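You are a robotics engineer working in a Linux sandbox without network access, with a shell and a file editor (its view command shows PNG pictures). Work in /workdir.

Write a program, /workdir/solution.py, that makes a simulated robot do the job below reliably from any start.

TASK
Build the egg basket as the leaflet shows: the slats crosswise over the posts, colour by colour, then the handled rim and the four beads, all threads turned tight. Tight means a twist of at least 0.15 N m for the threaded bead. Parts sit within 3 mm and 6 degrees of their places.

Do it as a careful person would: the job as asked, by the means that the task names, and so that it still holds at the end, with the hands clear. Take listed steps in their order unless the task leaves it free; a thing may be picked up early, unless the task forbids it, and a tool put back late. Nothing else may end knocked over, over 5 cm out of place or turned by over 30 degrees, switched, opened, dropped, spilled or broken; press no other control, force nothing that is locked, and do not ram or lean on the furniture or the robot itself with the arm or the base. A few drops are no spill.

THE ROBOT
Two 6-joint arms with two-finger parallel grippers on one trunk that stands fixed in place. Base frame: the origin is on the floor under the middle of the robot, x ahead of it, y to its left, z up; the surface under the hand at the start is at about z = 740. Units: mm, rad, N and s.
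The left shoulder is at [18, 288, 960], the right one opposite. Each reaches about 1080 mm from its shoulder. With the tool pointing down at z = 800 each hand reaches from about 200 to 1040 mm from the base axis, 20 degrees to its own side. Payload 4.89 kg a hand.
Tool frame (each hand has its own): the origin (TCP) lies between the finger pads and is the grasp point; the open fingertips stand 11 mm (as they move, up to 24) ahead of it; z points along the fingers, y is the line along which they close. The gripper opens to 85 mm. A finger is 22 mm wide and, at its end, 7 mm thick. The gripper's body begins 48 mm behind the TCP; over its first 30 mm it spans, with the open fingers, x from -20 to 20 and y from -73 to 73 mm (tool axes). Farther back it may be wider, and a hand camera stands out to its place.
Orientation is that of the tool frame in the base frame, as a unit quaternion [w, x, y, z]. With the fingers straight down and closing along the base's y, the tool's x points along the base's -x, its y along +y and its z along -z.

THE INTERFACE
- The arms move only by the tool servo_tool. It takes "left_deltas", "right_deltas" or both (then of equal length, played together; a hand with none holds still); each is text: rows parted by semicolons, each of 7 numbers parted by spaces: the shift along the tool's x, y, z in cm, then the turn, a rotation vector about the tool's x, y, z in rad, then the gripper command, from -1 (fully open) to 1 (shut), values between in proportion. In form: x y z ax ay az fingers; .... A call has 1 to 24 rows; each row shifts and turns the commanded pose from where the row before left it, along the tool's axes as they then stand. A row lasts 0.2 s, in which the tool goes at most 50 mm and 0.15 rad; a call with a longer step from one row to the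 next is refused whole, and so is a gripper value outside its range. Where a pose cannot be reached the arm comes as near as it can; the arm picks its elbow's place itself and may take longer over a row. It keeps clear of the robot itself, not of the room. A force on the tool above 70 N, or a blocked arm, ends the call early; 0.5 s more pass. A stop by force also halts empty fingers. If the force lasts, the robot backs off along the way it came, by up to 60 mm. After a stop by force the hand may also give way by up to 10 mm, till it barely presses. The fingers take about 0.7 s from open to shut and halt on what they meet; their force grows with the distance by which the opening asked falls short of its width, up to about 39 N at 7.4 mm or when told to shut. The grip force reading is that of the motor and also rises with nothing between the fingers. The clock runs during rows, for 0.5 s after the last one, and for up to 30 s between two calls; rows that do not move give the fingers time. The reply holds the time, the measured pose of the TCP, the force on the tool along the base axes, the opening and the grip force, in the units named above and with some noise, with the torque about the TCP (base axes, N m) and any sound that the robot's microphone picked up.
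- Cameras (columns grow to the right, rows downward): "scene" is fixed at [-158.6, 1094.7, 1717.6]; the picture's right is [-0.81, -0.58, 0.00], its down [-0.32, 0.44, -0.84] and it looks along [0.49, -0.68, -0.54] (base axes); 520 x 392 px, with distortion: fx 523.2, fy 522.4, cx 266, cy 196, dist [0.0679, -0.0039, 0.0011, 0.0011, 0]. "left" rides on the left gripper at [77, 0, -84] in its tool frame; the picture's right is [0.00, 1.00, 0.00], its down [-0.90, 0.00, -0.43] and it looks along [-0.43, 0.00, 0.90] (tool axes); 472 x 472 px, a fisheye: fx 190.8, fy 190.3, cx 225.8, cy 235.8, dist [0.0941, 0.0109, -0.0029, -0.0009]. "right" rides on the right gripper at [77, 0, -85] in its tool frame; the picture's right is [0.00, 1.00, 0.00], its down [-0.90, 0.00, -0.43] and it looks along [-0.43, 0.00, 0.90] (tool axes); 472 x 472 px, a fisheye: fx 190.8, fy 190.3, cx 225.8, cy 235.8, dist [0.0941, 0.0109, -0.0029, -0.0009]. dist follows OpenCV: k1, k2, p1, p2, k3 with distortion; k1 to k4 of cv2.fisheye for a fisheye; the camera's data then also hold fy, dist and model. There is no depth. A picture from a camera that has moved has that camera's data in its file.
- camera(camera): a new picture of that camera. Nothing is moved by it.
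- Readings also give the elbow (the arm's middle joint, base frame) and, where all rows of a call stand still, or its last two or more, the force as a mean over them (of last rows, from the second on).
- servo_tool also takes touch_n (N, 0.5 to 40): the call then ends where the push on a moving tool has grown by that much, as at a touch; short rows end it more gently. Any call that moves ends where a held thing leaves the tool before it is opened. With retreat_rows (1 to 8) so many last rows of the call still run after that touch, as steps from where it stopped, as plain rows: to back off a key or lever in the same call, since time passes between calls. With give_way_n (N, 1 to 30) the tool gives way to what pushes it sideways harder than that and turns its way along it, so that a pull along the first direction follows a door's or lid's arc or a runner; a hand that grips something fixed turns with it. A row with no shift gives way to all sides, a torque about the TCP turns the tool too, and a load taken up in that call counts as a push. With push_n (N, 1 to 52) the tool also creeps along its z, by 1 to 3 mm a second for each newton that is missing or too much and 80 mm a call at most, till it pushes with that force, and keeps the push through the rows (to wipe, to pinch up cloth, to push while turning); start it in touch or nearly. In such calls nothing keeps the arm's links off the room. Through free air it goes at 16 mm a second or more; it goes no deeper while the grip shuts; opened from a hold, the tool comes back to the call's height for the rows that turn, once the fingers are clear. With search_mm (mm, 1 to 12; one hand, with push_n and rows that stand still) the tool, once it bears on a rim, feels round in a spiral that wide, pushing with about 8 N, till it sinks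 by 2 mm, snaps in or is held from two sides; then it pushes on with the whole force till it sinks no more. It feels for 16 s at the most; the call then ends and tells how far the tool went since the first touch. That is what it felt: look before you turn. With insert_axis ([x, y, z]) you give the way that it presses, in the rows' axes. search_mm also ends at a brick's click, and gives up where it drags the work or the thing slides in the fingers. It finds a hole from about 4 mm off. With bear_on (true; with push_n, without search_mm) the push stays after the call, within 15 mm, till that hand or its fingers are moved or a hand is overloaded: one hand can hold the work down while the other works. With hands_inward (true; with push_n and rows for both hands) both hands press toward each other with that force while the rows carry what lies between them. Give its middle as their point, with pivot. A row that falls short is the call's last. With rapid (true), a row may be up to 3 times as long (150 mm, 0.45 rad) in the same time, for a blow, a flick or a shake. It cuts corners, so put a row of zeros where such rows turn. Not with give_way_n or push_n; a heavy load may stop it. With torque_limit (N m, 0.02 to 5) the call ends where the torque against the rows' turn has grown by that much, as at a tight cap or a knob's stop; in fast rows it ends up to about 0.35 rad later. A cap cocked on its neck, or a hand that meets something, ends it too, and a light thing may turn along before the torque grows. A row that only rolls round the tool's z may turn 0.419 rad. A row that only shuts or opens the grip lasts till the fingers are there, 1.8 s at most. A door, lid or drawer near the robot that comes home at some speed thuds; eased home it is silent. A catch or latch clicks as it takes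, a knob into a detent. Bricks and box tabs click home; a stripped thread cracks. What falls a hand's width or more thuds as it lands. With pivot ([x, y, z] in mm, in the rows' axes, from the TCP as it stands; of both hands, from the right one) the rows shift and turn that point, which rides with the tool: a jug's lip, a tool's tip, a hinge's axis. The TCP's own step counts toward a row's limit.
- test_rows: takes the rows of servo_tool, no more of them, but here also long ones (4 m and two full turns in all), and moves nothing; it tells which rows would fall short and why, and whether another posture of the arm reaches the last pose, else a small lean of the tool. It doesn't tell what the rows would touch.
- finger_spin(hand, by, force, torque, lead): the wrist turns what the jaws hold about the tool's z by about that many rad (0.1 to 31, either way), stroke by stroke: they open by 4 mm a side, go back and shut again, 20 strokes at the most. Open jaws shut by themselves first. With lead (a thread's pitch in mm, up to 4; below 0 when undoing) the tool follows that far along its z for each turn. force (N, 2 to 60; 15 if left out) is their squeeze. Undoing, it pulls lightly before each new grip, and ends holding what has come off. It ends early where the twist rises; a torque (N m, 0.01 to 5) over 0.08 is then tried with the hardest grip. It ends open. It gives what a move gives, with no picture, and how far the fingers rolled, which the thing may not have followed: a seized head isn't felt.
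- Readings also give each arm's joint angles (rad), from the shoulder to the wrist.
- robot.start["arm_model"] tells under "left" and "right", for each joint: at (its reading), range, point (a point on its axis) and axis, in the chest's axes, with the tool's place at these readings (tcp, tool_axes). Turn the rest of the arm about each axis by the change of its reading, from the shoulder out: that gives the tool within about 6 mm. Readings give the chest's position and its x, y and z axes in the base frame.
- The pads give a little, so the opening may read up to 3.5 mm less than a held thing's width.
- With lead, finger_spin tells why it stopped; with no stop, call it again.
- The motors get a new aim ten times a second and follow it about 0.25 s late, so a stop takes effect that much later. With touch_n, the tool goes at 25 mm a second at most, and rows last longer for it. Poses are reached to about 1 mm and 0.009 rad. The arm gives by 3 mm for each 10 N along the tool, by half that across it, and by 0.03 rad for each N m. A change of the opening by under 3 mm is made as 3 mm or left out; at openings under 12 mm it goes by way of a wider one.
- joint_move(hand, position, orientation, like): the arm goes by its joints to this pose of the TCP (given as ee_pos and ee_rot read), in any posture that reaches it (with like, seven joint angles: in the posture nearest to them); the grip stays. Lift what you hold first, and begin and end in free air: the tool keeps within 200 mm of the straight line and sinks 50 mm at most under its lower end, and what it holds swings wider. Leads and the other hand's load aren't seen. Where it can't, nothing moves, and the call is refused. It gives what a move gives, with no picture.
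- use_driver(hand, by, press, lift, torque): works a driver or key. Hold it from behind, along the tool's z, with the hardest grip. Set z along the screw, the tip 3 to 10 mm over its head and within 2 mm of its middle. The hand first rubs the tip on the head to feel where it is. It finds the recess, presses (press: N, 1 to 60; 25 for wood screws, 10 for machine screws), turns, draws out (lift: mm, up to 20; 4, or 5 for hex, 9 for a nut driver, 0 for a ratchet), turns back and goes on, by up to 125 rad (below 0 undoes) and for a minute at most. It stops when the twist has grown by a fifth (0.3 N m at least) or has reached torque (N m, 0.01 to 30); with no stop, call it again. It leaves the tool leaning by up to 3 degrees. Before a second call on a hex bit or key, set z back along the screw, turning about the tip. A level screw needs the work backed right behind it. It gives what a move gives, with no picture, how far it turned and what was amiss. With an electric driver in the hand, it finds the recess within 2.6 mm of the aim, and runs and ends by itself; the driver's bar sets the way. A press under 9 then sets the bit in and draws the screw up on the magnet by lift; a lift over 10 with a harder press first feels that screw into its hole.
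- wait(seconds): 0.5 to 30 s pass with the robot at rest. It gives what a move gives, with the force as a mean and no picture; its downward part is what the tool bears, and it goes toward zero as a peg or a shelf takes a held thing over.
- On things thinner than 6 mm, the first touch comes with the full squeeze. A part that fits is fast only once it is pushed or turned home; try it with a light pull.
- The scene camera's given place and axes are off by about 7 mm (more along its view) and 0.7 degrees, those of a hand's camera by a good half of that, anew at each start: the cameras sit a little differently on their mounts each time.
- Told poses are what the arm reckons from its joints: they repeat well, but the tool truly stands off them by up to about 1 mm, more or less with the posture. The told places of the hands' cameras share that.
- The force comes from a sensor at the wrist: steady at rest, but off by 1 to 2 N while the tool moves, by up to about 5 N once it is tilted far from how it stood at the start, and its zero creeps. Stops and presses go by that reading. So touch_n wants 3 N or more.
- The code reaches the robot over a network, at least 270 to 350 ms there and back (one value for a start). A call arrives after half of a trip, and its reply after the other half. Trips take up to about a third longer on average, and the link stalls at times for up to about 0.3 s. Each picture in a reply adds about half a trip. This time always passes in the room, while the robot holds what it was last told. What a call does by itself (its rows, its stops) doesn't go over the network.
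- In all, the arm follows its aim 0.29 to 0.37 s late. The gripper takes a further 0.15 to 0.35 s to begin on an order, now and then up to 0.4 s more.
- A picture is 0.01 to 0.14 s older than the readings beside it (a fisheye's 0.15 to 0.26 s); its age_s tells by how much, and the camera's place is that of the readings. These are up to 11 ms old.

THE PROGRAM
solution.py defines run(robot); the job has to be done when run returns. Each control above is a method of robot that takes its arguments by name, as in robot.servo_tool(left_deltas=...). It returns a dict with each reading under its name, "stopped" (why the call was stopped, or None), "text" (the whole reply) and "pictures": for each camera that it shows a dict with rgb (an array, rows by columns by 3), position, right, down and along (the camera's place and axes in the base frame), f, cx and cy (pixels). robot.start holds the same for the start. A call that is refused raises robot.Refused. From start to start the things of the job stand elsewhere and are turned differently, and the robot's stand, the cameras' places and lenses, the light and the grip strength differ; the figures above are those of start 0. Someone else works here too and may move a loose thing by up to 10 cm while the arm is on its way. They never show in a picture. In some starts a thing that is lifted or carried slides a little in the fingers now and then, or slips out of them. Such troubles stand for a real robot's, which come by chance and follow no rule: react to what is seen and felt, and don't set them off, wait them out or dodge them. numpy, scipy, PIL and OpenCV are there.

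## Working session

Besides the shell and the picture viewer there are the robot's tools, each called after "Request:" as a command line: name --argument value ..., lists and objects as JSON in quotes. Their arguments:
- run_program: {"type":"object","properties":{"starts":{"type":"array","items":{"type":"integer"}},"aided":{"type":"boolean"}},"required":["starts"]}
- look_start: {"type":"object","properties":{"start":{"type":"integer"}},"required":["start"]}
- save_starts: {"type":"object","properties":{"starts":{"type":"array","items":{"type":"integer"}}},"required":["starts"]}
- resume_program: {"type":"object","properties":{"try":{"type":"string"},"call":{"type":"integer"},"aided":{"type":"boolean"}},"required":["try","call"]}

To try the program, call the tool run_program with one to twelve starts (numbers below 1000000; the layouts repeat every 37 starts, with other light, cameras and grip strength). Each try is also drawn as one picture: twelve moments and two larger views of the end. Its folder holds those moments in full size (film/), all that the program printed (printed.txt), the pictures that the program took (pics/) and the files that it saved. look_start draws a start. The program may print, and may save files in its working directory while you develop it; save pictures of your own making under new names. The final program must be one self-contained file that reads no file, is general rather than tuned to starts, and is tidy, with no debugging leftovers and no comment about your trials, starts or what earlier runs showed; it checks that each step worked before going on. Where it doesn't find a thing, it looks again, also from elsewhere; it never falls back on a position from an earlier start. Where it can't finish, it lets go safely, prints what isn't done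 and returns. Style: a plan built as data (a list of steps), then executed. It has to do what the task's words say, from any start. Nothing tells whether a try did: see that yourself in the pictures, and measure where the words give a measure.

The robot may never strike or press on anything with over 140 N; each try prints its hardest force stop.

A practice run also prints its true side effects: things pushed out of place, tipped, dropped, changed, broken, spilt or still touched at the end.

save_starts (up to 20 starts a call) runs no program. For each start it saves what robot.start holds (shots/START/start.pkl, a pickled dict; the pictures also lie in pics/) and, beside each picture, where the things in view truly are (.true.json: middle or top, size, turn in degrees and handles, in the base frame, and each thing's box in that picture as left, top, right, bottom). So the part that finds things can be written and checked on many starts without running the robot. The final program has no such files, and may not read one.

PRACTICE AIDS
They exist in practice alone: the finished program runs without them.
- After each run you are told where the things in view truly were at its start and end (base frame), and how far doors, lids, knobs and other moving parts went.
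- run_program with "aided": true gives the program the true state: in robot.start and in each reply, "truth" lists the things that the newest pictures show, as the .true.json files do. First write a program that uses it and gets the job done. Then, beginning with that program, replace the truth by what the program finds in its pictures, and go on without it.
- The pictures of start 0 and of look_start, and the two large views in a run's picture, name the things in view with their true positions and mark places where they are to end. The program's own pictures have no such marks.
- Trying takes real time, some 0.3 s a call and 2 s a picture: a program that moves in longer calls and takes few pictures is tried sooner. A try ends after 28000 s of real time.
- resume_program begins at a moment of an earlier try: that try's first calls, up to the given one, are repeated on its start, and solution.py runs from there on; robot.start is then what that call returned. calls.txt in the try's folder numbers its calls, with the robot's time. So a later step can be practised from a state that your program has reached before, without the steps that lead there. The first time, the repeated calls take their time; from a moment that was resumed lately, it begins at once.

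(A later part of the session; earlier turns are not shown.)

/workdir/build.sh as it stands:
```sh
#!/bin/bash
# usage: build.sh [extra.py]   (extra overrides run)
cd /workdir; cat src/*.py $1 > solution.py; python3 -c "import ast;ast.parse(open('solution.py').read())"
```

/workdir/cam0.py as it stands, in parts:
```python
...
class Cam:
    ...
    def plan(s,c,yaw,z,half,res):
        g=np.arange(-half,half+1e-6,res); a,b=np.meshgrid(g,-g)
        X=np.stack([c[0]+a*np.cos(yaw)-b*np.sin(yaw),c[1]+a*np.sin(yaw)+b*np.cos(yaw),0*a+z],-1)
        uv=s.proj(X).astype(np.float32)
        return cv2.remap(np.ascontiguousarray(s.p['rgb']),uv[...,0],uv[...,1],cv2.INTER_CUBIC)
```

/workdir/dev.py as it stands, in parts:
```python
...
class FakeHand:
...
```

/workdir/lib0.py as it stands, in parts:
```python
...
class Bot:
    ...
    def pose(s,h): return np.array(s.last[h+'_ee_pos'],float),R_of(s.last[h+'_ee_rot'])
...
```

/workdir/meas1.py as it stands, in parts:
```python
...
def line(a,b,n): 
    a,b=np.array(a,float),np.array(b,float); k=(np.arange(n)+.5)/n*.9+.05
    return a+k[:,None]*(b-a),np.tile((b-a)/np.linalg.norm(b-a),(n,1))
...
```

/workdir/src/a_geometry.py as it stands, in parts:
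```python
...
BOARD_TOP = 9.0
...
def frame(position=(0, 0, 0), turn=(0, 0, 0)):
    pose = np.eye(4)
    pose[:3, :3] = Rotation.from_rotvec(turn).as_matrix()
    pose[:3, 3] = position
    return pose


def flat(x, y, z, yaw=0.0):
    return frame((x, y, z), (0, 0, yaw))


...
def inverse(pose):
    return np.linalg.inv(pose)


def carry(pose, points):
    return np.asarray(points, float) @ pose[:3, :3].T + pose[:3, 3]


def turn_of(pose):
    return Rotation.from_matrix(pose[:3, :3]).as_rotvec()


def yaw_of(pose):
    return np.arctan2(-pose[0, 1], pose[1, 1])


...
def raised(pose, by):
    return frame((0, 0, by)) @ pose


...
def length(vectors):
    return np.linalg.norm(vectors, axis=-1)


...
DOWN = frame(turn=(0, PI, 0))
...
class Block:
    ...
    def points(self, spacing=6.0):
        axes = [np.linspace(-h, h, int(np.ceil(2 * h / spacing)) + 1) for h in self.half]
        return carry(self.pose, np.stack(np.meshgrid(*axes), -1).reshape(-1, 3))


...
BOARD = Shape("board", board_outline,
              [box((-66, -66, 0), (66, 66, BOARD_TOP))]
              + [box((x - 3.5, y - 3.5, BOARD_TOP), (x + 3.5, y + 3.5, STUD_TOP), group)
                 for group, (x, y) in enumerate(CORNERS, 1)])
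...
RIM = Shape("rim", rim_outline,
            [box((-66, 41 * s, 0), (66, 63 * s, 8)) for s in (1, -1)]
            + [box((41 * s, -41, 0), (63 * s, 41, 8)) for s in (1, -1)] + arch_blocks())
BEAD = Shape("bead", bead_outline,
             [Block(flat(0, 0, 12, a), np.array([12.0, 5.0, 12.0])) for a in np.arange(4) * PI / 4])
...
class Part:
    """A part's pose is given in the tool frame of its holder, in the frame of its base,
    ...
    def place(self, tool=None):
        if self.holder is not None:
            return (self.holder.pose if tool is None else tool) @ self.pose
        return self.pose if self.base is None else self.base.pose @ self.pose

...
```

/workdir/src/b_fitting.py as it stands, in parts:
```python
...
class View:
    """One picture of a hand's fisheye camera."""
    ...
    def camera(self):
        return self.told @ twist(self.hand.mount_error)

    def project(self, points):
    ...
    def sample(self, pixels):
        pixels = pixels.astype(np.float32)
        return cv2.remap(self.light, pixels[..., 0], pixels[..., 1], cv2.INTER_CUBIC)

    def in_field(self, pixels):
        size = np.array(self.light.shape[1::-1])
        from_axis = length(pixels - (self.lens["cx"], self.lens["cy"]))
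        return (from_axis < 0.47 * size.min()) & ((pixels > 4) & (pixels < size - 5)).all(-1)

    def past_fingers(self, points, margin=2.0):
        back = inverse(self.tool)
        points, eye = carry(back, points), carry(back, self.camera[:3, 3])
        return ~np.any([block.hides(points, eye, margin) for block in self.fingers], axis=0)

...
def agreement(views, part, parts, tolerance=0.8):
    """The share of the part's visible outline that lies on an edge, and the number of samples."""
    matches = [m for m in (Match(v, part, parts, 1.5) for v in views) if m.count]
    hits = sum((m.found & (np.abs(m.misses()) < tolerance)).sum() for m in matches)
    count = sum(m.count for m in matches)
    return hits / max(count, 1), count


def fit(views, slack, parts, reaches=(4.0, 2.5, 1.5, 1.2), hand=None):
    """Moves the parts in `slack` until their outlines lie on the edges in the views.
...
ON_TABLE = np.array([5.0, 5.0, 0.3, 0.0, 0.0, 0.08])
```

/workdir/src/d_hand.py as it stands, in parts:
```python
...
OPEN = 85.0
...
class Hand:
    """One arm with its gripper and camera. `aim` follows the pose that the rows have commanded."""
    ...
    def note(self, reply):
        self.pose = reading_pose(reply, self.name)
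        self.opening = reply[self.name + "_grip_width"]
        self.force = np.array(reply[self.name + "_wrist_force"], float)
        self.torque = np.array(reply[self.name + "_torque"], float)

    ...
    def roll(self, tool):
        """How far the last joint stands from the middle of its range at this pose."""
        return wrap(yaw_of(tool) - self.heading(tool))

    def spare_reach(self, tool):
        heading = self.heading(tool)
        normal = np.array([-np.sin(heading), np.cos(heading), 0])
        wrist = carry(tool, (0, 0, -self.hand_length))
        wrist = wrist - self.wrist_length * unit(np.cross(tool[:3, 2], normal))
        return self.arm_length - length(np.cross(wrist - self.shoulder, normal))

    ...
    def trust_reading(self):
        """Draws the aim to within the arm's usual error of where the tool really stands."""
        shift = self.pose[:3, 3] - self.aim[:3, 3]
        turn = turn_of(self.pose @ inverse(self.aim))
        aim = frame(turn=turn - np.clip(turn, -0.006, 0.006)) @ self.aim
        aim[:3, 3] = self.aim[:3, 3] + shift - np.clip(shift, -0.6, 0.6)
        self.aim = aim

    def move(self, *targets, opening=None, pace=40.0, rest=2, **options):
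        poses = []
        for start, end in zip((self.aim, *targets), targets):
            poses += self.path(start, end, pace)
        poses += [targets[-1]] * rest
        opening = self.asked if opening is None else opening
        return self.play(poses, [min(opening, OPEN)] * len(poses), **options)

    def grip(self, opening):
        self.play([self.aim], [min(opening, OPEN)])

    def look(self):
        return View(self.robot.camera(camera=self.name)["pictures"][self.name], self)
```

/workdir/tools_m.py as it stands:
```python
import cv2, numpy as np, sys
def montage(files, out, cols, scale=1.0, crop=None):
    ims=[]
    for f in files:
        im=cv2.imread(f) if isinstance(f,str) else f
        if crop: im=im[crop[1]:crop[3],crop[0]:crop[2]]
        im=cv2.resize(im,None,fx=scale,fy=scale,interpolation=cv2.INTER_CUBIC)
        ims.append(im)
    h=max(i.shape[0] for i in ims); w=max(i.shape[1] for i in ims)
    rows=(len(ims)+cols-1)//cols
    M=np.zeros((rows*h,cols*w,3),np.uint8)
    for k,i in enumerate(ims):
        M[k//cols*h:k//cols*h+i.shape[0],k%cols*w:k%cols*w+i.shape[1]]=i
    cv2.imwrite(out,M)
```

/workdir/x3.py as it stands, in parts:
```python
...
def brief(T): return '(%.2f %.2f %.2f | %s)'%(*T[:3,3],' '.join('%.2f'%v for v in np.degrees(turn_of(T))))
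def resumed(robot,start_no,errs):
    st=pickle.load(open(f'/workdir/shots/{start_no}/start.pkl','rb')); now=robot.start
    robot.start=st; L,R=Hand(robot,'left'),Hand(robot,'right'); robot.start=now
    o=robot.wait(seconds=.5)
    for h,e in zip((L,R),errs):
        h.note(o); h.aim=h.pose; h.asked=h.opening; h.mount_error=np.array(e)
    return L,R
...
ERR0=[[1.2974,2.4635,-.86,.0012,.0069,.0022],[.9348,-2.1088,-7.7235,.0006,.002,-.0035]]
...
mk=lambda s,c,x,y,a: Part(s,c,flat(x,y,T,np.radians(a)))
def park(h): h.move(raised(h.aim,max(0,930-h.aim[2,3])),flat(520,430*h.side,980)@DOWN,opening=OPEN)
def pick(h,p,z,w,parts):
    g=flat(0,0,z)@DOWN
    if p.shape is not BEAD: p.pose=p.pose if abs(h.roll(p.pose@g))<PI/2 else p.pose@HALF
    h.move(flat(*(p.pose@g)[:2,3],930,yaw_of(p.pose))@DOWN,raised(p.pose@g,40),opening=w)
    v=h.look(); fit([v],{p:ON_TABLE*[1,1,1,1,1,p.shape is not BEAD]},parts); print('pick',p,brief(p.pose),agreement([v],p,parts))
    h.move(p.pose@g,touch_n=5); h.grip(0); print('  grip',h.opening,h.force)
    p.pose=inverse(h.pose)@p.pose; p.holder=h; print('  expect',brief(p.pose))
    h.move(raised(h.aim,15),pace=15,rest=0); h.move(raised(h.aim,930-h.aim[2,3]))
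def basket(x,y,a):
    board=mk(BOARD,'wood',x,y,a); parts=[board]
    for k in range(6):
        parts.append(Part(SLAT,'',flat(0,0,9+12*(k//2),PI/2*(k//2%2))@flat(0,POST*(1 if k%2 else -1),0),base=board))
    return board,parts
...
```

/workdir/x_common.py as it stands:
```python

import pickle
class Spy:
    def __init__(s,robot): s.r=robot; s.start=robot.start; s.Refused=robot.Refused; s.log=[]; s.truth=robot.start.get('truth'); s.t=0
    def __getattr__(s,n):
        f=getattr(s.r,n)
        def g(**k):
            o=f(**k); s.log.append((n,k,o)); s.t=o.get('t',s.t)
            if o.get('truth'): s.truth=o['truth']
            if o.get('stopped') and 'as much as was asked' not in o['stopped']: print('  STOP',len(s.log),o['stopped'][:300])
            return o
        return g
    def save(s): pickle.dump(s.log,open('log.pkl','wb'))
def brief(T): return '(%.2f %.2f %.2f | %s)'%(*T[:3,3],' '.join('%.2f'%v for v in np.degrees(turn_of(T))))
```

```bash
cd /workdir
cat > x3_body.py <<'EOF'
def both(robot,plan,**opt):
    args={}
    for h,(poses,ops) in plan.items():
        rows=[]
        for a,b,o in zip([h.aim]+poses,poses,ops):
            s=inverse(a)@b; rows.append(" ".join(f"{n:.5f}" for n in [*s[:3,3]/10,*turn_of(s),1-2*o/OPEN]))
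        args[h.name+'_deltas']=';'.join(rows)
    o=robot.servo_tool(**args,**opt)
    for h,(poses,ops) in plan.items():
        h.reply=o; h.note(o); h.asked=ops[-1]
        h.aim=min([h.aim]+poses,key=h.mismatch).copy() if o['stopped'] else poses[-1]
        h.trust_reading()
    return o
def trial(robot):
    L,R=resumed(robot,0,ERR0)
    def tr(): return [(x['centre'],x['yaw'],x['tilt']) for x in robot.truth if ('bead' in x['name'] and x['centre'][2]>770) or 'board' in x['name']]
    def txt(o): return [l for l in o['text'].split('\n') if not l.startswith(('left','chest','right'))]
    tR=flat(*R.aim[:3,3],yaw_of(R.aim))@DOWN
    R.move(raised(tR,110),opening=34); park(R)
    board,parts=basket(627.5,-3.5,24)
    rim=Part(RIM,'white',flat(0,0,45),base=board); p=mk(BEAD,'blue',765,-97,0)
    parts+=[rim,p,Part(BEAD,'blue',flat(-52,-52,53),base=board)]
    h=L; pick(h,p,31,44,parts)
    seat=flat(52,52,53)
    yaw=yaw_of(board.pose)+np.radians(250+36)
    t=flat(*(board.pose@seat)[:3,3],yaw)@flat(0,0,31)@DOWN
    print('roll',h.roll(t))
    h.move(raised(t,105),raised(t,35),rest=3); v=h.look()
    fit([v],{p:np.array([2,1,0,0,0,0]),board:ON_TABLE},parts); print('bead',brief(p.pose),agreement([v],p,parts),brief(board.pose),agreement([v],board,parts))
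    t[:3,3]+=(board.pose@seat)[:3,3]-(t@p.pose)[:3,3]
    h.move(raised(t,14),rest=3); print('  aligned',brief(inverse(board.pose@seat)@p.place()))
    h.move(raised(t,3),touch_n=4,pace=2); print('  down',brief(inverse(board.pose@seat)@p.place()),h.force)
    h.look(); print(tr())
    tL=raised(t,6); L.move(tL,opening=34)
    R.move(raised(tR,110),opening=34); ok=R.move(tR,touch_n=5); print('R in',ok,brief(inverse(tR)@R.pose),txt(R.reply))
    R.grip(0); robot.camera(camera='scene')
    print('calls',len(robot.log))
    S=.415
    for k in range(13):
        pl=[];op=[]
        for s in range(3):
            pl+=[tL]+[tL@frame(turn=(0,0,S*j)) for j in (1,2,3,3,2,1,0)]
            op+=[0,0,0,0,34,34,34,34]
            tL=raised(tL,-.2 if tL[2,3]>824 else 0)
        t0=robot.t
        o=both(robot,{L:(pl,op)},torque_limit=.12); R.note(o)
        print(k,'dt %.1f'%(robot.t-t0),brief(inverse(tL)@L.pose),L.opening,L.force,L.torque,R.force,R.torque,txt(o)[1:])
        if k%3==2 or o['stopped']: L.look(); print(tr())
        if o['stopped']: break
    print('calls',len(robot.log))
    L.grip(0)
    for h,t,other in((L,tL,R),(R,tR,L)):
        for s in range(3):
            h.grip(34); h.move(t); z=h.torque[2]; h.grip(0); out=[]
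            for j in range(1,7):
                h.move(t@frame(turn=(0,0,.2*j)),rest=1); out.append(round(h.torque[2]-z,2))
                if len(txt(h.reply))>1: print(txt(h.reply))
            other.note(h.reply); h.look(); print(h.name,s,out,h.force,other.force,other.torque,tr())
    print('calls',len(robot.log))
EOF
cat x_common.py x_res.py x3_body.py > x3.py && ./build.sh x3.py
```

```text
(no output)
```

Request:
resume_program --try "008_start0" --call 202 --aided true

```text
start 0: the program ran to its end; ended at 706 s after 95 calls; force stops 0; side effects: basket bead1 is still touched; basket bead4 is still touched; picture: runs/010_start0/film.png
truly, at the start (base frame, mm): basket floor board middle [625.0, -1.0, 771.0], turned 25.0 degrees; basket slat middle [624.0, 125.0, 746.0], turned -175.0 degrees; basket slat middle [603.0, -286.0, 746.0], turned 74.0 degrees; basket slat middle [597.0, -130.0, 746.0], turned -9.0 degrees; basket slat middle [694.0, 292.0, 746.0], turned -24.0 degrees; basket slat middle [670.0, 189.0, 746.0], turned -15.0 degrees; basket slat middle [713.0, -194.0, 746.0], turned 6.0 degrees; handled basket rim middle [864.0, 213.0, 789.0], turned -89.0 degrees; threaded bead middle [807.0, -12.0, 752.0], turned 145.0 degrees; threaded bead middle [882.0, -43.0, 752.0], turned -159.0 degrees; threaded bead middle [871.0, -180.0, 752.0], turned -101.0 degrees; threaded bead middle [765.0, -97.0, 752.0], turned 109.0 degrees
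truly, at the end (base frame, mm): basket floor board middle [628.0, -4.0, 771.0], turned 23.0 degrees; basket slat middle [649.0, -52.0, 755.0], turned -157.0 degrees; basket slat middle [608.0, 44.0, 755.0], turned 24.0 degrees; basket slat middle [676.0, 17.0, 767.0], turned 114.0 degrees; basket slat middle [581.0, -25.0, 767.0], turned -66.0 degrees; basket slat middle [649.0, -51.0, 779.0], turned 24.0 degrees; basket slat middle [607.0, 44.0, 779.0], turned 24.0 degrees; handled basket rim middle [628.0, -4.0, 834.0], turned 24.0 degrees; threaded bead middle [601.0, -72.0, 805.0], turned 176.0 degrees; threaded bead middle [882.0, -43.0, 752.0], turned -159.0 degrees; threaded bead middle [871.0, -180.0, 752.0], turned -101.0 degrees; threaded bead middle [655.0, 65.0, 805.0], turned 11.0 degrees; basket leaflet middle [1017.0, -98.0, 873.0], turned -91.0 degrees
.03 -0.01  0.01] []
8 dt 9.3 (0.15 0.08 -0.17 | -0.26 -0.01 -0.10) 34.3 [-1.  -0.2 -0.2] [ 0.03 -0.17 -0.02] [-0.3 -0.9  0.9] [ 0.   -0.01  0.  ] []
[([628.0, -4.0, 771.0], 23.0, 0), ([601.0, -72.0, 805.0], -34.0, 0), ([655.0, 64.0, 805.0], -4.0, 0)]
9 dt 10.0 (0.35 -0.01 0.23 | -0.21 0.10 -0.20) 34.8 [-1.  -0.2  0.2] [ 0.02 -0.16 -0.01] [-0.1 -1.2  0. ] [ 0.05 -0.01 -0.01] []
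  STOP 33 stopped in row 12 (left hand): the torque grew by the amount asked; the commanded pose is now the measured one
10 dt 4.6 (0.61 0.47 -0.17 | -0.31 -0.11 28.30) 25.7 [-2.4  0.3  1.2] [ 0.06 -0.22 -0.1 ] [ 0.7 -1.5  0.2] [-0.02  0.06  0.02] ['stopped in row 12 (left hand): the torque grew by the amount asked; the commanded pose is now the measured one']
[([628.0, -4.0, 771.0], 24.0, 0), ([601.0, -72.0, 805.0], -34.0, 0), ([655.0, 65.0, 805.0], 55.0, 0)]
calls 34
left 0 [np.float64(0.13), np.float64(0.17), np.float64(0.29), np.float64(0.39), np.float64(0.3), np.float64(0.13)] [ 0.  -0.5 -0.1] [-1.   0.6  0.4] [0.   0.07 0.01] [([628.0, -4.0, 771.0], 24.0, 0), ([601.0, -72.0, 805.0], -34.0, 0), ([655.0, 65.0, 805.0], 15.0, 0)]
left 1 [np.float64(0.37), np.float64(0.31), np.float64(0.15), np.float64(0.34), np.float64(0.32), np.float64(0.16)] [-0.8 -0.5 -0.3] [-1.2  1.1  0.5] [-0.06  0.09  0.02] [([628.0, -4.0, 771.0], 24.0, 0), ([601.0, -72.0, 805.0], -34.0, 0), ([655.0, 65.0, 805.0], 13.0, 0)]
left 2 [np.float64(0.29), np.float64(0.36), np.float64(0.15), np.float64(0.24), np.float64(0.35), np.float64(0.18)] [ 0.5 -0.4 -0.3] [-1.7  0.9  0.4] [-0.09  0.1   0.01] [([628.0, -4.0, 771.0], 23.0, 0), ([601.0, -72.0, 805.0], -35.0, 0), ([655.0, 65.0, 805.0], 11.0, 0)]
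right 0 [np.float64(-0.01), np.float64(-0.01), np.float64(-0.01), np.float64(-0.01), np.float64(-0.03), np.float64(-0.01)] [-0.4 -0.5  0.1] [ 1.1  1.1 -0.4] [-0.02 -0.11  0.12] [([628.0, -4.0, 771.0], 23.0, 0), ([601.0, -72.0, 805.0], -103.0, 0), ([655.0, 65.0, 805.0], 11.0, 0)]
right 1 [np.float64(0.02), np.float64(0.04), np.float64(-0.01), np.float64(0.18), np.float64(0.23), np.float64(0.01)] [-0.4  0.4  0.1] [-0.9 -1.   0. ] [ 0.02 -0.2  -0.02] [([628.0, -4.0, 772.0], 24.0, 0), ([602.0, -73.0, 805.0], -160.0, 0), ([655.0, 64.0, 805.0], 11.0, 0)]
right 2 [np.float64(0.27), np.float64(0.31), np.float64(0.36), np.float64(0.18), np.float64(0.04), np.float64(0.32)] [-3.2  1.1  0.3] [ 2.3 -1.2 -0.6] [0.14 0.06 0.04] [([628.0, -4.0, 771.0], 23.0, 0), ([601.0, -72.0, 805.0], 176.0, 0), ([656.0, 64.0, 805.0], 11.0, 0)]
calls 95
```

```bash
cd /workdir; cat runs/010_start0/printed.txt | cut -c1-330 | head -24
```

```text
pick blue bead (764.51 -97.87 739.78 | 0.00 0.00 0.00) (np.float64(0.9024390243902439), 41)
  grip 25.7 [-0.7  0.2  0.3]
  expect (1.12 -0.69 31.32 | 0.36 -179.77 -0.36)
roll -0.5287850530357185
bead (0.76 -0.64 31.32 | 0.36 -179.77 -0.36) (np.float64(0.9032258064516129), 31) (627.63 -5.04 739.81 | 0.00 0.00 24.19) (np.float64(0.8611111111111112), 36)
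  aligned (0.56 0.54 14.37 | 0.07 0.32 -74.12)
  down (0.52 0.31 5.27 | 0.05 0.20 -74.12) [-1.4  0.4  3.2]
[([628.0, -4.0, 771.0], 24.0, 0), ([601.0, -72.0, 805.0], -34.0, 0), ([655.0, 65.0, 811.0], 59.0, 0)]
R in True (0.68 -0.34 0.10 | -0.10 0.05 0.36) ['t: 510.2']
calls 19
0 dt 10.0 (-0.03 0.45 0.03 | -0.15 -0.06 -0.46) 34.3 [-0.9  0.1 -0.7] [-0.01 -0.13 -0.01] [-0.5 -0.4  0.3] [-0.02 -0.01  0.01] []
1 dt 8.7 (0.29 0.07 0.43 | -0.31 0.15 0.05) 34.0 [-0.6 -0.6  0.1] [ 0.1  -0.09  0.  ] [-0.2 -0.7  0.4] [-0.03 -0.02  0.  ] []
2 dt 8.7 (0.35 -0.01 0.73 | 0.05 0.10 -0.20) 34.3 [-0.8 -0.6 -0.9] [ 0.07 -0.13  0.  ] [-0.7 -0.4  0.4] [-0.03 -0.04  0.03] []
[([628.0, -4.0, 771.0], 24.0, 0), ([601.0, -72.0, 805.0], -34.0, 0), ([655.0, 65.0, 809.0], 163.0, 0)]
3 dt 9.5 (0.44 0.20 -0.37 | -0.26 -0.01 -0.20) 34.0 [-1.1  0.1 -0.5] [-0.01 -0.18 -0.01] [-0.6 -0.7  0.3] [ 0.01 -0.02  0.01] []
4 dt 9.3 (0.35 0.77 0.43 | -0.16 0.20 0.05) 34.8 [-0.8 -0.3 -0.6] [ 0.04 -0.14  0.  ] [-0.5 -0.3  0.6] [ 0.05 -0.04  0.01] []
5 dt 8.7 (0.38 0.28 -0.07 | -0.20 -0.16 -0.31) 34.0 [-0.3  0.1 -0.3] [ 0.   -0.05 -0.02] [-0.6 -0.8  0.8] [ 0.05 -0.03 -0.01] []
[([628.0, -4.0, 771.0], 23.0, 0), ([601.0, -72.0, 805.0], -34.0, 0), ([655.0, 65.0, 807.0], -94.0, 0)]
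6 dt 10.0 (0.39 0.42 -0.37 | -0.31 0.15 -0.20) 34.3 [-0.8 -0.7 -0.3] [ 0.11 -0.13 -0.03] [-0.4 -0.5  0.7] [-0.01  0.01 -0.01] []
7 dt 9.4 (0.42 -0.08 -0.17 | -0.21 0.10 0.05) 34.0 [-1.2 -0.9 -0.8] [ 0.13 -0.19 -0.03] [-0.5 -0.4  0.8] [ 0.03 -0.01  0.01] []
8 dt 9.3 (0.15 0.08 -0.17 | -0.26 -0.01 -0.10) 34.3 [-1.  -0.2 -0.2] [ 0.03 -0.17 -0.02] [-0.3 -0.9  0.9] [ 0.   -0.01  0.  ] []
[([628.0, -4.0, 771.0], 23.0, 0), ([601.0, -72.0, 805.0], -34.0, 0), ([655.0, 64.0, 805.0], -4.0, 0)]
9 dt 10.0 (0.35 -0.01 0.23 | -0.21 0.10 -0.20) 34.8 [-1.  -0.2  0.2] [ 0.02 -0.16 -0.01] [-0.1 -1.2  0. ] [ 0.05 -0.01 -0.01] []
  STOP 33 stopped in row 12 (left hand): the torque grew by the amount asked; the commanded pose is now the measured one
```

```bash
cd /workdir
cat > t4.py <<'EOF'
from dev import *
ims=[]
def truth(n):
    out={}
    for c in('scene','left','right'):
        d=json.load(open(f'shots/{n}/pics/000_{c}.true.json'))
        L=[v for v in d.values() if isinstance(v,list)][0] if isinstance(d,dict) else d
        for t in L: out[(t['name'],tuple(t['centre']))]=t
    return list(out.values())
if __name__=='__main__':
  for n in range(12):
    im=np.full((330,400,3),235,np.uint8)
    P=lambda x,y:(int(200-y/3),int(330-(x-280)/3))
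    for sy in(420,-420): cv2.circle(im,P(60,sy),int(916/3),(200,200,200))
    cv2.line(im,P(330,600),P(330,-600),(150,150,150)); cv2.drawMarker(im,P(620,0),(0,0,255),0,8)
    for t in truth(n):
        x,y,_=t['centre']; a,b,_=t['size']
        c=carry(flat(x,y,0,np.radians(t['yaw'])),[(a/2*i,b/2*j,0) for i,j in((1,1),(1,-1),(-1,-1),(-1,1))])
        col={'basket floor board':(40,120,200),'basket slat':(0,140,0),'handled basket rim':(90,90,90),'threaded bead':(255,0,0)}.get(t['name'],(200,0,200))
        cv2.polylines(im,[np.array([P(*q[:2]) for q in c])],True,col)
        if 'leaflet' in t['name'] and 'basket' in t['name']: print(n,t['centre'],t['size'],t['yaw'],t['tilt'])
    cv2.putText(im,str(n),(5,20),0,.6,(0,0,0)); ims.append(im)
  montage(ims,'tmp/m.png',4)
EOF
python3 t4.py
```

```text
6 [992.0, -60.0, 873.0] [420.0, 193.0, 265.0] -90.0 0
```

View /workdir/tmp/m.png

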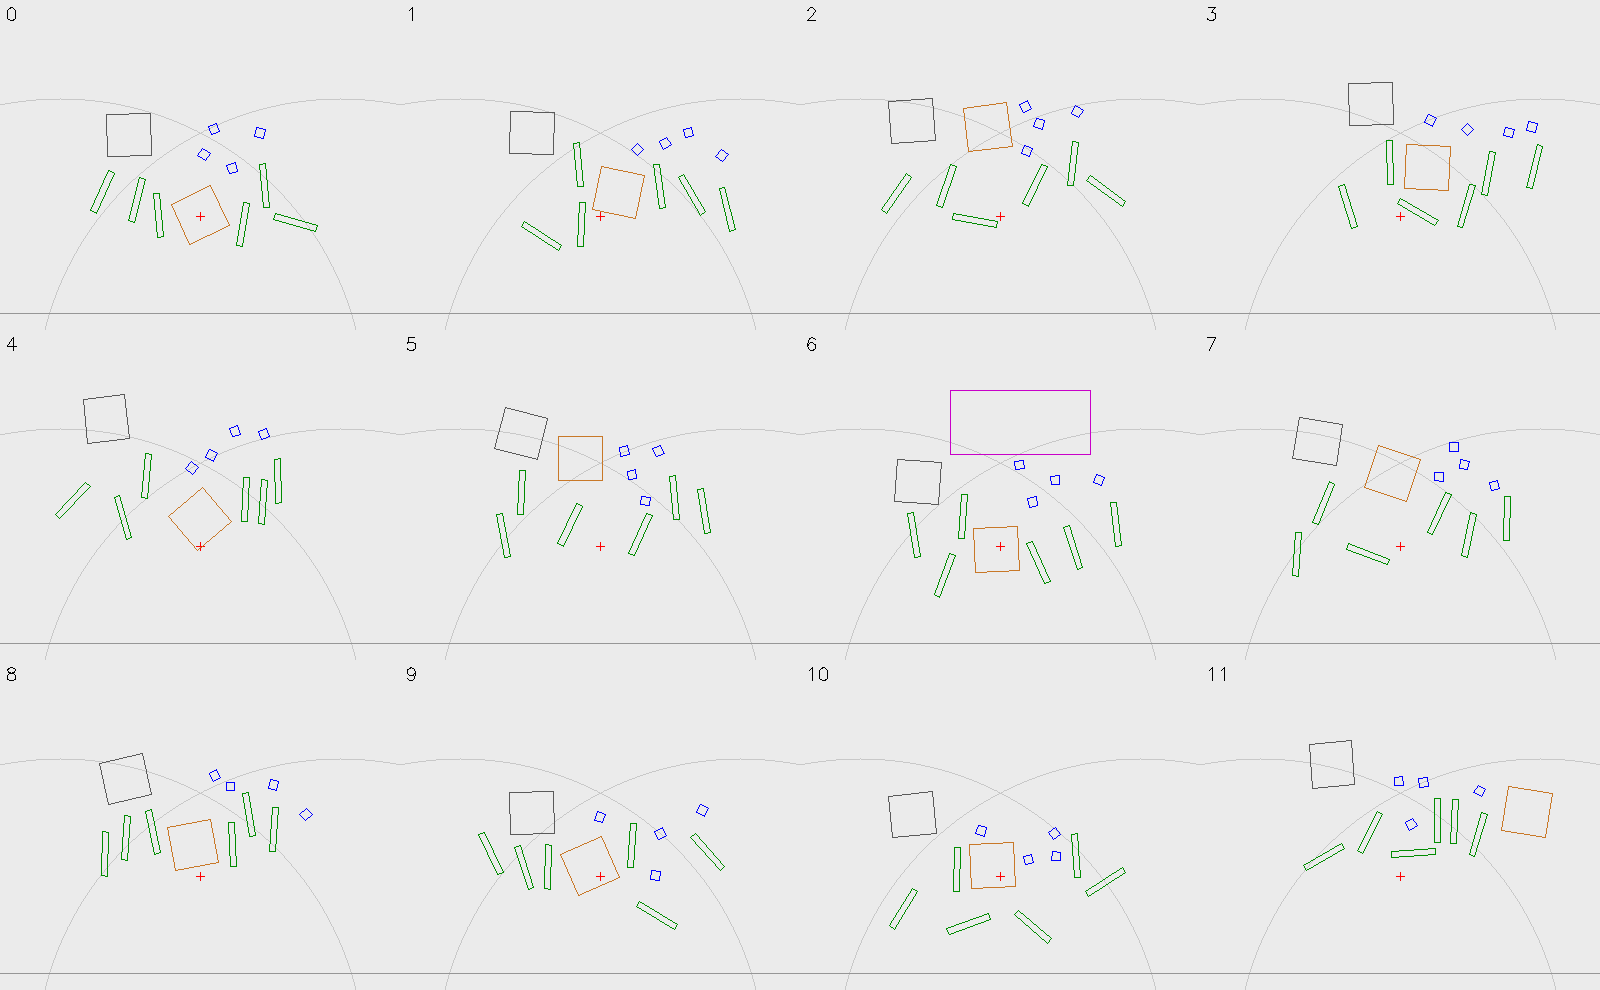

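```bash
cd /workdir && cat > t5.py <<'EOF'
from dev import *
from t4 import truth
ims=[]
xs=np.arange(1150,200,-3.); ys=np.arange(600,-600,-3.)
G=np.stack([*np.meshgrid(xs,ys,indexing='ij'),np.full((len(xs),len(ys)),746.)],-1)
for n in range(12):
    st=pickle.load(open(f'shots/{n}/start.pkl','rb'))
    acc=0;W=0
    for name in('left','right'):
        h=FakeHand(name,st); v=View(st['pictures'][name],h)
        px=v.project(G); ok=v.in_field(px)&v.past_fingers(G.reshape(-1,3),4).reshape(G.shape[:2])
        c=v.sample(px); w=ok/length(G-v.camera[:3,3])**8
        acc=acc+c*w[...,None]; W=W+w
        core=ok&(G[...,0]>500)&(G[...,0]<850)&(abs(G[...,1])<400)
        tab=np.median(c[core],0)
        out=[]
        for t in truth(n):
            x,y,z=t['centre']
            if t['name'] not in('basket floor board','basket slat','handled basket rim','threaded bead'): continue
            P={'basket floor board':[(0,0,9),(20,20,9),(-20,20,9),(20,-20,9)],'basket slat':[(k,0,12) for k in(-30,-15,0,15,30)],'handled basket rim':[(k,52*s,8) for k in(-25,0,25) for s in(1,-1)],'threaded bead':[(0,0,12),(3,0,12),(0,3,12)]}[t['name']]
            P=carry(flat(x,y,740,np.radians(t['yaw'])),P)
            if (v.in_field(v.project(P))&v.past_fingers(P,6)).all() and length(P[0,:2]-v.camera[:2,3])<400:
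                q=np.median(v.sample(v.project(P)[None])[0],0)/tab
                hsv=cv2.cvtColor((np.maximum(q,0)**(1/2.2)).astype(np.float32)[None,None],cv2.COLOR_RGB2HSV)[0,0]
                out.append('%s %.0f/%.2f/%.2f'%(t['name'].split()[-1][:2],*hsv))
        print(n,name[0],(tab**(1/2.2)*255).round(),' '.join(sorted(out)))
    im=(np.clip(acc/(W[...,None]+1e-40),0,1)**(1/2.2)*255).astype(np.uint8)[...,::-1].copy()
    for x in(300,400,500): cv2.line(im,(0,int((1150-x)/3)),(12,int((1150-x)/3)),(0,0,255))
    ims.append(im)
montage(ims,'tmp/m.png',4)
EOF
python3 t5.py
```

```text
0 l [129. 127. 117.] bo 34/0.44/1.29 sl 121/0.34/1.01 sl 337/0.34/1.49 sl 338/0.39/1.42 sl 46/0.69/1.52
0 r [158. 146. 132.] be 218/0.47/1.08 bo 32/0.34/1.43 sl 120/0.34/0.92 sl 44/0.52/1.49
1 l [148. 155. 156.] sl 120/0.36/0.98 sl 339/0.38/1.40 sl 46/0.58/1.49
1 r [156. 154. 150.] be 218/0.58/0.95 be 218/0.58/1.00 bo 32/0.40/1.26 sl 117/0.38/0.83 sl 339/0.36/1.34
2 l [148. 144. 147.] sl 120/0.29/1.04 sl 338/0.31/1.48 sl 48/0.56/1.49
2 r [189. 187. 185.] sl 124/0.20/0.86 sl 53/0.53/1.35
3 l [181. 183. 179.] sl 117/0.37/0.94 sl 338/0.32/1.38 sl 46/0.63/1.40 sl 53/0.53/1.41
3 r [163. 163. 157.] sl 116/0.42/0.82 sl 118/0.36/0.96 sl 339/0.36/1.34 sl 47/0.60/1.40
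4 l [186. 177. 159.] bo 35/0.37/1.28 sl 325/0.23/1.35 sl 59/0.46/1.37
4 r [141. 136. 125.] bo 33/0.34/1.27 sl 117/0.38/0.87 sl 334/0.33/1.30
5 l [193. 183. 169.] sl 115/0.36/0.97 sl 334/0.28/1.31 sl 53/0.65/1.32 sl 56/0.46/1.33
5 r [175. 172. 161.] sl 115/0.38/0.89 sl 339/0.34/1.33 sl 50/0.39/1.30
6 l [143. 140. 130.] be 219/0.55/1.12 bo 34/0.43/1.25 sl 118/0.34/1.02 sl 337/0.38/1.39 sl 339/0.40/1.20 sl 46/0.60/1.54 sl 47/0.73/1.45
6 r [182. 176. 161.] be 219/0.47/1.18 be 219/0.52/0.97 be 219/0.52/1.05 sl 119/0.27/0.89 sl 337/0.33/1.38 sl 48/0.55/1.40
7 l [142. 149. 147.] sl 121/0.36/1.00 sl 338/0.34/1.57 sl 339/0.40/1.32 sl 45/0.56/1.64 sl 46/0.70/1.45
7 r [146. 154. 153.] be 218/0.54/0.95 be 218/0.58/0.97 sl 119/0.39/0.81 sl 122/0.25/1.05 sl 341/0.33/1.30
8 l [177. 172. 159.] sl 118/0.37/0.97 sl 337/0.35/1.43
8 r [144. 139. 128.] be 217/0.55/1.02 be 218/0.56/1.00 bo 32/0.34/1.39 sl 117/0.34/0.95 sl 48/0.60/1.47
9 l [166. 160. 146.] be 217/0.54/1.04 bo 32/0.40/1.30 ri 235/0.03/1.58 sl 117/0.29/1.02 sl 336/0.31/1.46 sl 341/0.39/1.39 sl 48/0.67/1.46 sl 49/0.56/1.49
9 r [177. 180. 168.] be 217/0.49/1.17 be 217/0.54/1.01 be 218/0.43/1.21 be 219/0.42/1.18 bo 33/0.34/1.35 sl 116/0.34/0.90 sl 339/0.35/1.31 sl 48/0.35/1.31
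10 l [166. 163. 155.] be 217/0.56/1.13 sl 116/0.40/0.91 sl 338/0.35/1.47 sl 46/0.62/1.46 sl 46/0.64/1.49
10 r [198. 202. 194.] be 216/0.51/1.04 be 218/0.44/1.18 be 219/0.45/1.05 bo 40/0.31/1.29 sl 121/0.19/0.84 sl 121/0.23/0.92 sl 335/0.30/1.29 sl 54/0.58/1.29
11 l [204. 206. 195.] be 217/0.54/0.83 sl 116/0.36/1.00 sl 327/0.26/1.25
11 r [221. 216. 204.] 
```

View /workdir/tmp/m.png

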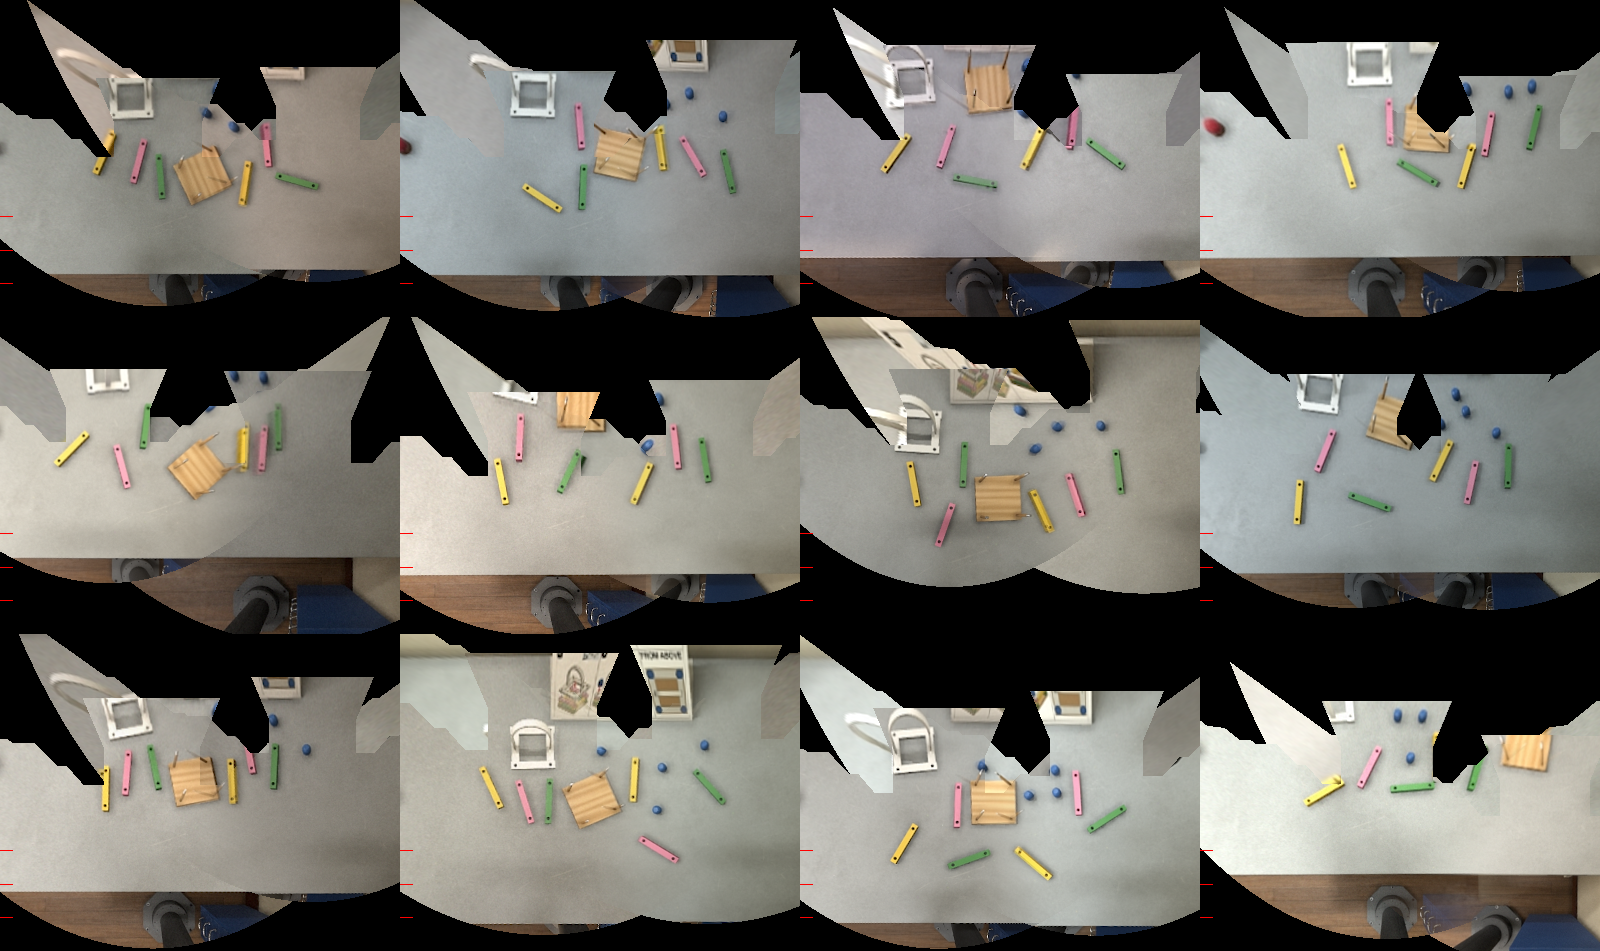

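```bash
cd /workdir && python3 - <<'EOF'
import pickle,glob,re
seen=set()
for f in sorted(glob.glob('runs/*/log.pkl')):
    for n,k,o in pickle.load(open(f,'rb')):
        s=o.get('stopped')
        if s:
            key=re.sub(r'[\d.]+','N',s)
            if key not in seen: seen.add(key); print(f,n,[x for x in k if 'delt' not in x],s)
        for l in o['text'].split('\n'):
            if not l.startswith(('left','right','chest','t:')):
                key=re.sub(r'[-\d.]+','N',l)[:70]
                if key not in seen: seen.add(key); print('   L',l[:200])
EOF
```

```text
   L taken
runs/003_start0/log.pkl servo_tool ['touch_n'] stopped in row 1 (left hand): the force on the tool changed by as much as was asked; the commanded pose now lies on the row's line, as far along as the tool got
   L stopped in row 1 (left hand): the force on the tool changed by as much as was asked; the commanded pose now lies on the row's line, as far along as the tool got
runs/005_start0/log.pkl servo_tool ['touch_n'] stopped in row 17 (right hand): the force on the tool changed by as much as was asked; the commanded pose now lies on the row's line, as far along as the tool got
   L stopped in row 17 (right hand): the force on the tool changed by as much as was asked; the commanded pose now lies on the row's line, as far along as the tool got
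   L fingers rolled: 1.204
   L strokes: 2
runs/006_start0/log.pkl finger_spin ['hand', 'by', 'lead', 'torque'] the jaws are shut, and hold nothing
   L stopped: the jaws are shut, and hold nothing
runs/010_start0/log.pkl servo_tool ['torque_limit'] stopped in row 12 (left hand): the torque grew by the amount asked; the commanded pose is now the measured one
   L stopped in row 12 (left hand): the torque grew by the amount asked; the commanded pose is now the measured one
```

```bash
cd /workdir && cat > src/c_finding.py <<'EOF'


# ---------------------------------------------------------------- finding parts by colour

CELL = 3.0
GRID = np.stack(np.meshgrid(np.arange(210, 1200, CELL), np.arange(-600, 600, CELL), indexing="ij"), -1)
HUES = {"green": (85, 165), "yellow": (39, 72), "pink": (295, 356), "blue": (195, 245), "wood": (18, 56)}


def disc(diameter):
    return cv2.getStructuringElement(cv2.MORPH_ELLIPSE, (int(diameter / CELL) | 1,) * 2)


def level_points(points, height):
    return np.concatenate([points, np.full((*points.shape[:-1], 1), height)], -1)


def footprint_distance(shape, pose, points):
    """How far level points lie outside the lowest piece of a shape that stands at this pose."""
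    own = carry(inverse(pose), level_points(points, pose[2, 3] + 4.0))
    return np.min([block.distance(own) for block in shape.blocks if block.group == 0], axis=0)


def stencils(shape, pose):
    """Averaging kernels for the inside of a footprint and for a band round it."""
    steps = np.arange(-38, 39) * CELL
    distance = footprint_distance(shape, pose, np.stack(np.meshgrid(steps, steps, indexing="ij"), -1))
    masks = distance < 0, (distance > 7) & (distance < 16)
    return [(mask / mask.sum()).astype(np.float32) for mask in masks]


class Survey:
    """Plans of the table, merged from several views, that tell each spot's colour."""

    def __init__(self, views, table):
        self.views, self.table = views, table
        self.plans = {}

    def plan(self, height=6.0):
        """For each colour, the share of the views that show it at each cell of this level."""
        if height not in self.plans:
            cells = level_points(GRID, self.table + height)
            sums, total = dict.fromkeys([*HUES, "white", "table"], 0.0), 1e-9
            for view in self.views:
                pixels = view.project(cells)
                seen = view.in_field(pixels) & view.past_fingers(cells.reshape(-1, 3), 4.0).reshape(GRID.shape[:2])
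                weight = seen * (300 / length(cells - view.camera[:3, 3])) ** 4
                total = total + weight
                for colour, mask in colour_masks(view.sample(pixels), weight).items():
                    sums[colour] = sums[colour] + weight * mask
            self.plans[height] = {colour: (sums[colour] / total).astype(np.float32) for colour in sums}
        return self.plans[height]

    def candidates(self, pieces, period, count, least=0.35):
        """The likeliest poses of a group of pieces, each a shape, a colour and a pose in the group."""
        best, best_yaw = np.zeros(GRID.shape[:2]), np.zeros(GRID.shape[:2])
        for yaw in np.arange(0, period + 1e-3, np.radians(5)):
            score = 0.0
            for shape, colour, pose in pieces:
                inside, band = stencils(shape, flat(0, 0, 0, yaw) @ pose)
                score = score + cv2.filter2D(self.plan(pose[2, 3] + 6.0)[colour], -1, inside - band) / len(pieces)
            if len(pieces) == 1:
                score = score * (0.5 + 0.5 * cv2.filter2D(self.plan()["table"], -1, band))
            best_yaw[score > best] = yaw
            best = np.maximum(best, score)
        poses = []
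        while len(poses) < count and best.max() > least:
            cell = np.unravel_index(best.argmax(), best.shape)
            poses.append(flat(*GRID[cell], self.table, best_yaw[cell]))
            best[footprint_distance(pieces[0][0], poses[-1], GRID) < 10] = 0
        return poses

    def foreign(self, parts):
        """How deep each cell lies in anything that is neither bare table nor a part; below 0 outside."""
        covered = self.plan()["table"] < 0.5
        for part in parts:
            covered &= footprint_distance(part.shape, part.place(), GRID) > (40 if part.shape is BOARD else 10)
        covered = cv2.morphologyEx(covered.astype(np.uint8), cv2.MORPH_OPEN, disc(40))
        inward, outward = (cv2.distanceTransform(mask, cv2.DIST_L2, 5) for mask in (covered, 1 - covered))
        return CELL * (inward - outward)

    def grain_is_crosswise(self, board):
        """Whether the wood's stripes run along the y axis of this pose."""
        steps = np.arange(-42.0, 42.1, 1.0)
        patch = carry(board, level_points(np.stack(np.meshgrid(steps, steps, indexing="ij"), -1), BOARD_TOP))
        stripes = np.zeros(2)
        for view in self.views:
            pixels = view.project(patch)
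            if view.in_field(pixels).all() and view.past_fingers(patch.reshape(-1, 3)).all():
                shade = np.log(np.abs(view.sample(pixels)[..., 2]) + 0.01)
                for axis in (0, 1):
                    profile = np.median(shade, axis)
                    stripes[axis] += np.abs(profile - gaussian_filter1d(profile, 6.0)).mean()
        return stripes[1] > stripes[0]


def colour_masks(light, weight):
    """Sorts the cells of one view by colour, with the table's grey as the white balance."""
    near = (weight > 0.25 * weight.max()) & (GRID[..., 0] > 440)
    ratio = (np.maximum(light, 1e-4) / np.median(light[near], axis=0)) ** (1 / 2.2)
    hue, saturation, value = np.moveaxis(cv2.cvtColor(ratio.astype(np.float32), cv2.COLOR_RGB2HSV), -1, 0)
    masks = {colour: (hue > low) & (hue < high) & (saturation > 0.15) & (value > 0.35)
             for colour, (low, high) in HUES.items()}
    smooth = cv2.blur(value, (2, 2))
    ground = cv2.morphologyEx(smooth, cv2.MORPH_OPEN, disc(48))
    masks["white"] = (saturation < 0.15) & (smooth > 1.12 * ground) & (value > 1.05)
    masks["table"] = (saturation < 0.12) & (value > 0.55) & (value < 1.2) & ~masks["white"]
    return masks
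EOF
cat > x4_body.py <<'EOF'
def trial(robot):
    L,R=Hand(robot,'left'),Hand(robot,'right'); T=740.
    def park(h): h.move(flat(520,430*h.side,990)@DOWN)
    park(R); park(L)
    for h in (L,R):
        s=h.side
        for x,y,z,lean in((600,250,1000,0),(760,330,1060,.45),(720,50,1060,.45)):
            t=flat(x,y*s,z)@frame(turn=(0,-lean,0))@DOWN
            ok=h.move(t,rest=3); print(h.name,ok,brief(inverse(t)@h.pose),h.spare_reach(t)); h.look()
        park(h)
    for x,y in((450,0),(450,200),(450,-200),(580,0),(700,0),(580,150)):
        pass
EOF
cat x_common.py x_res.py x4_body.py > x4.py && ./build.sh x4.py
```

```text
(no output)
```

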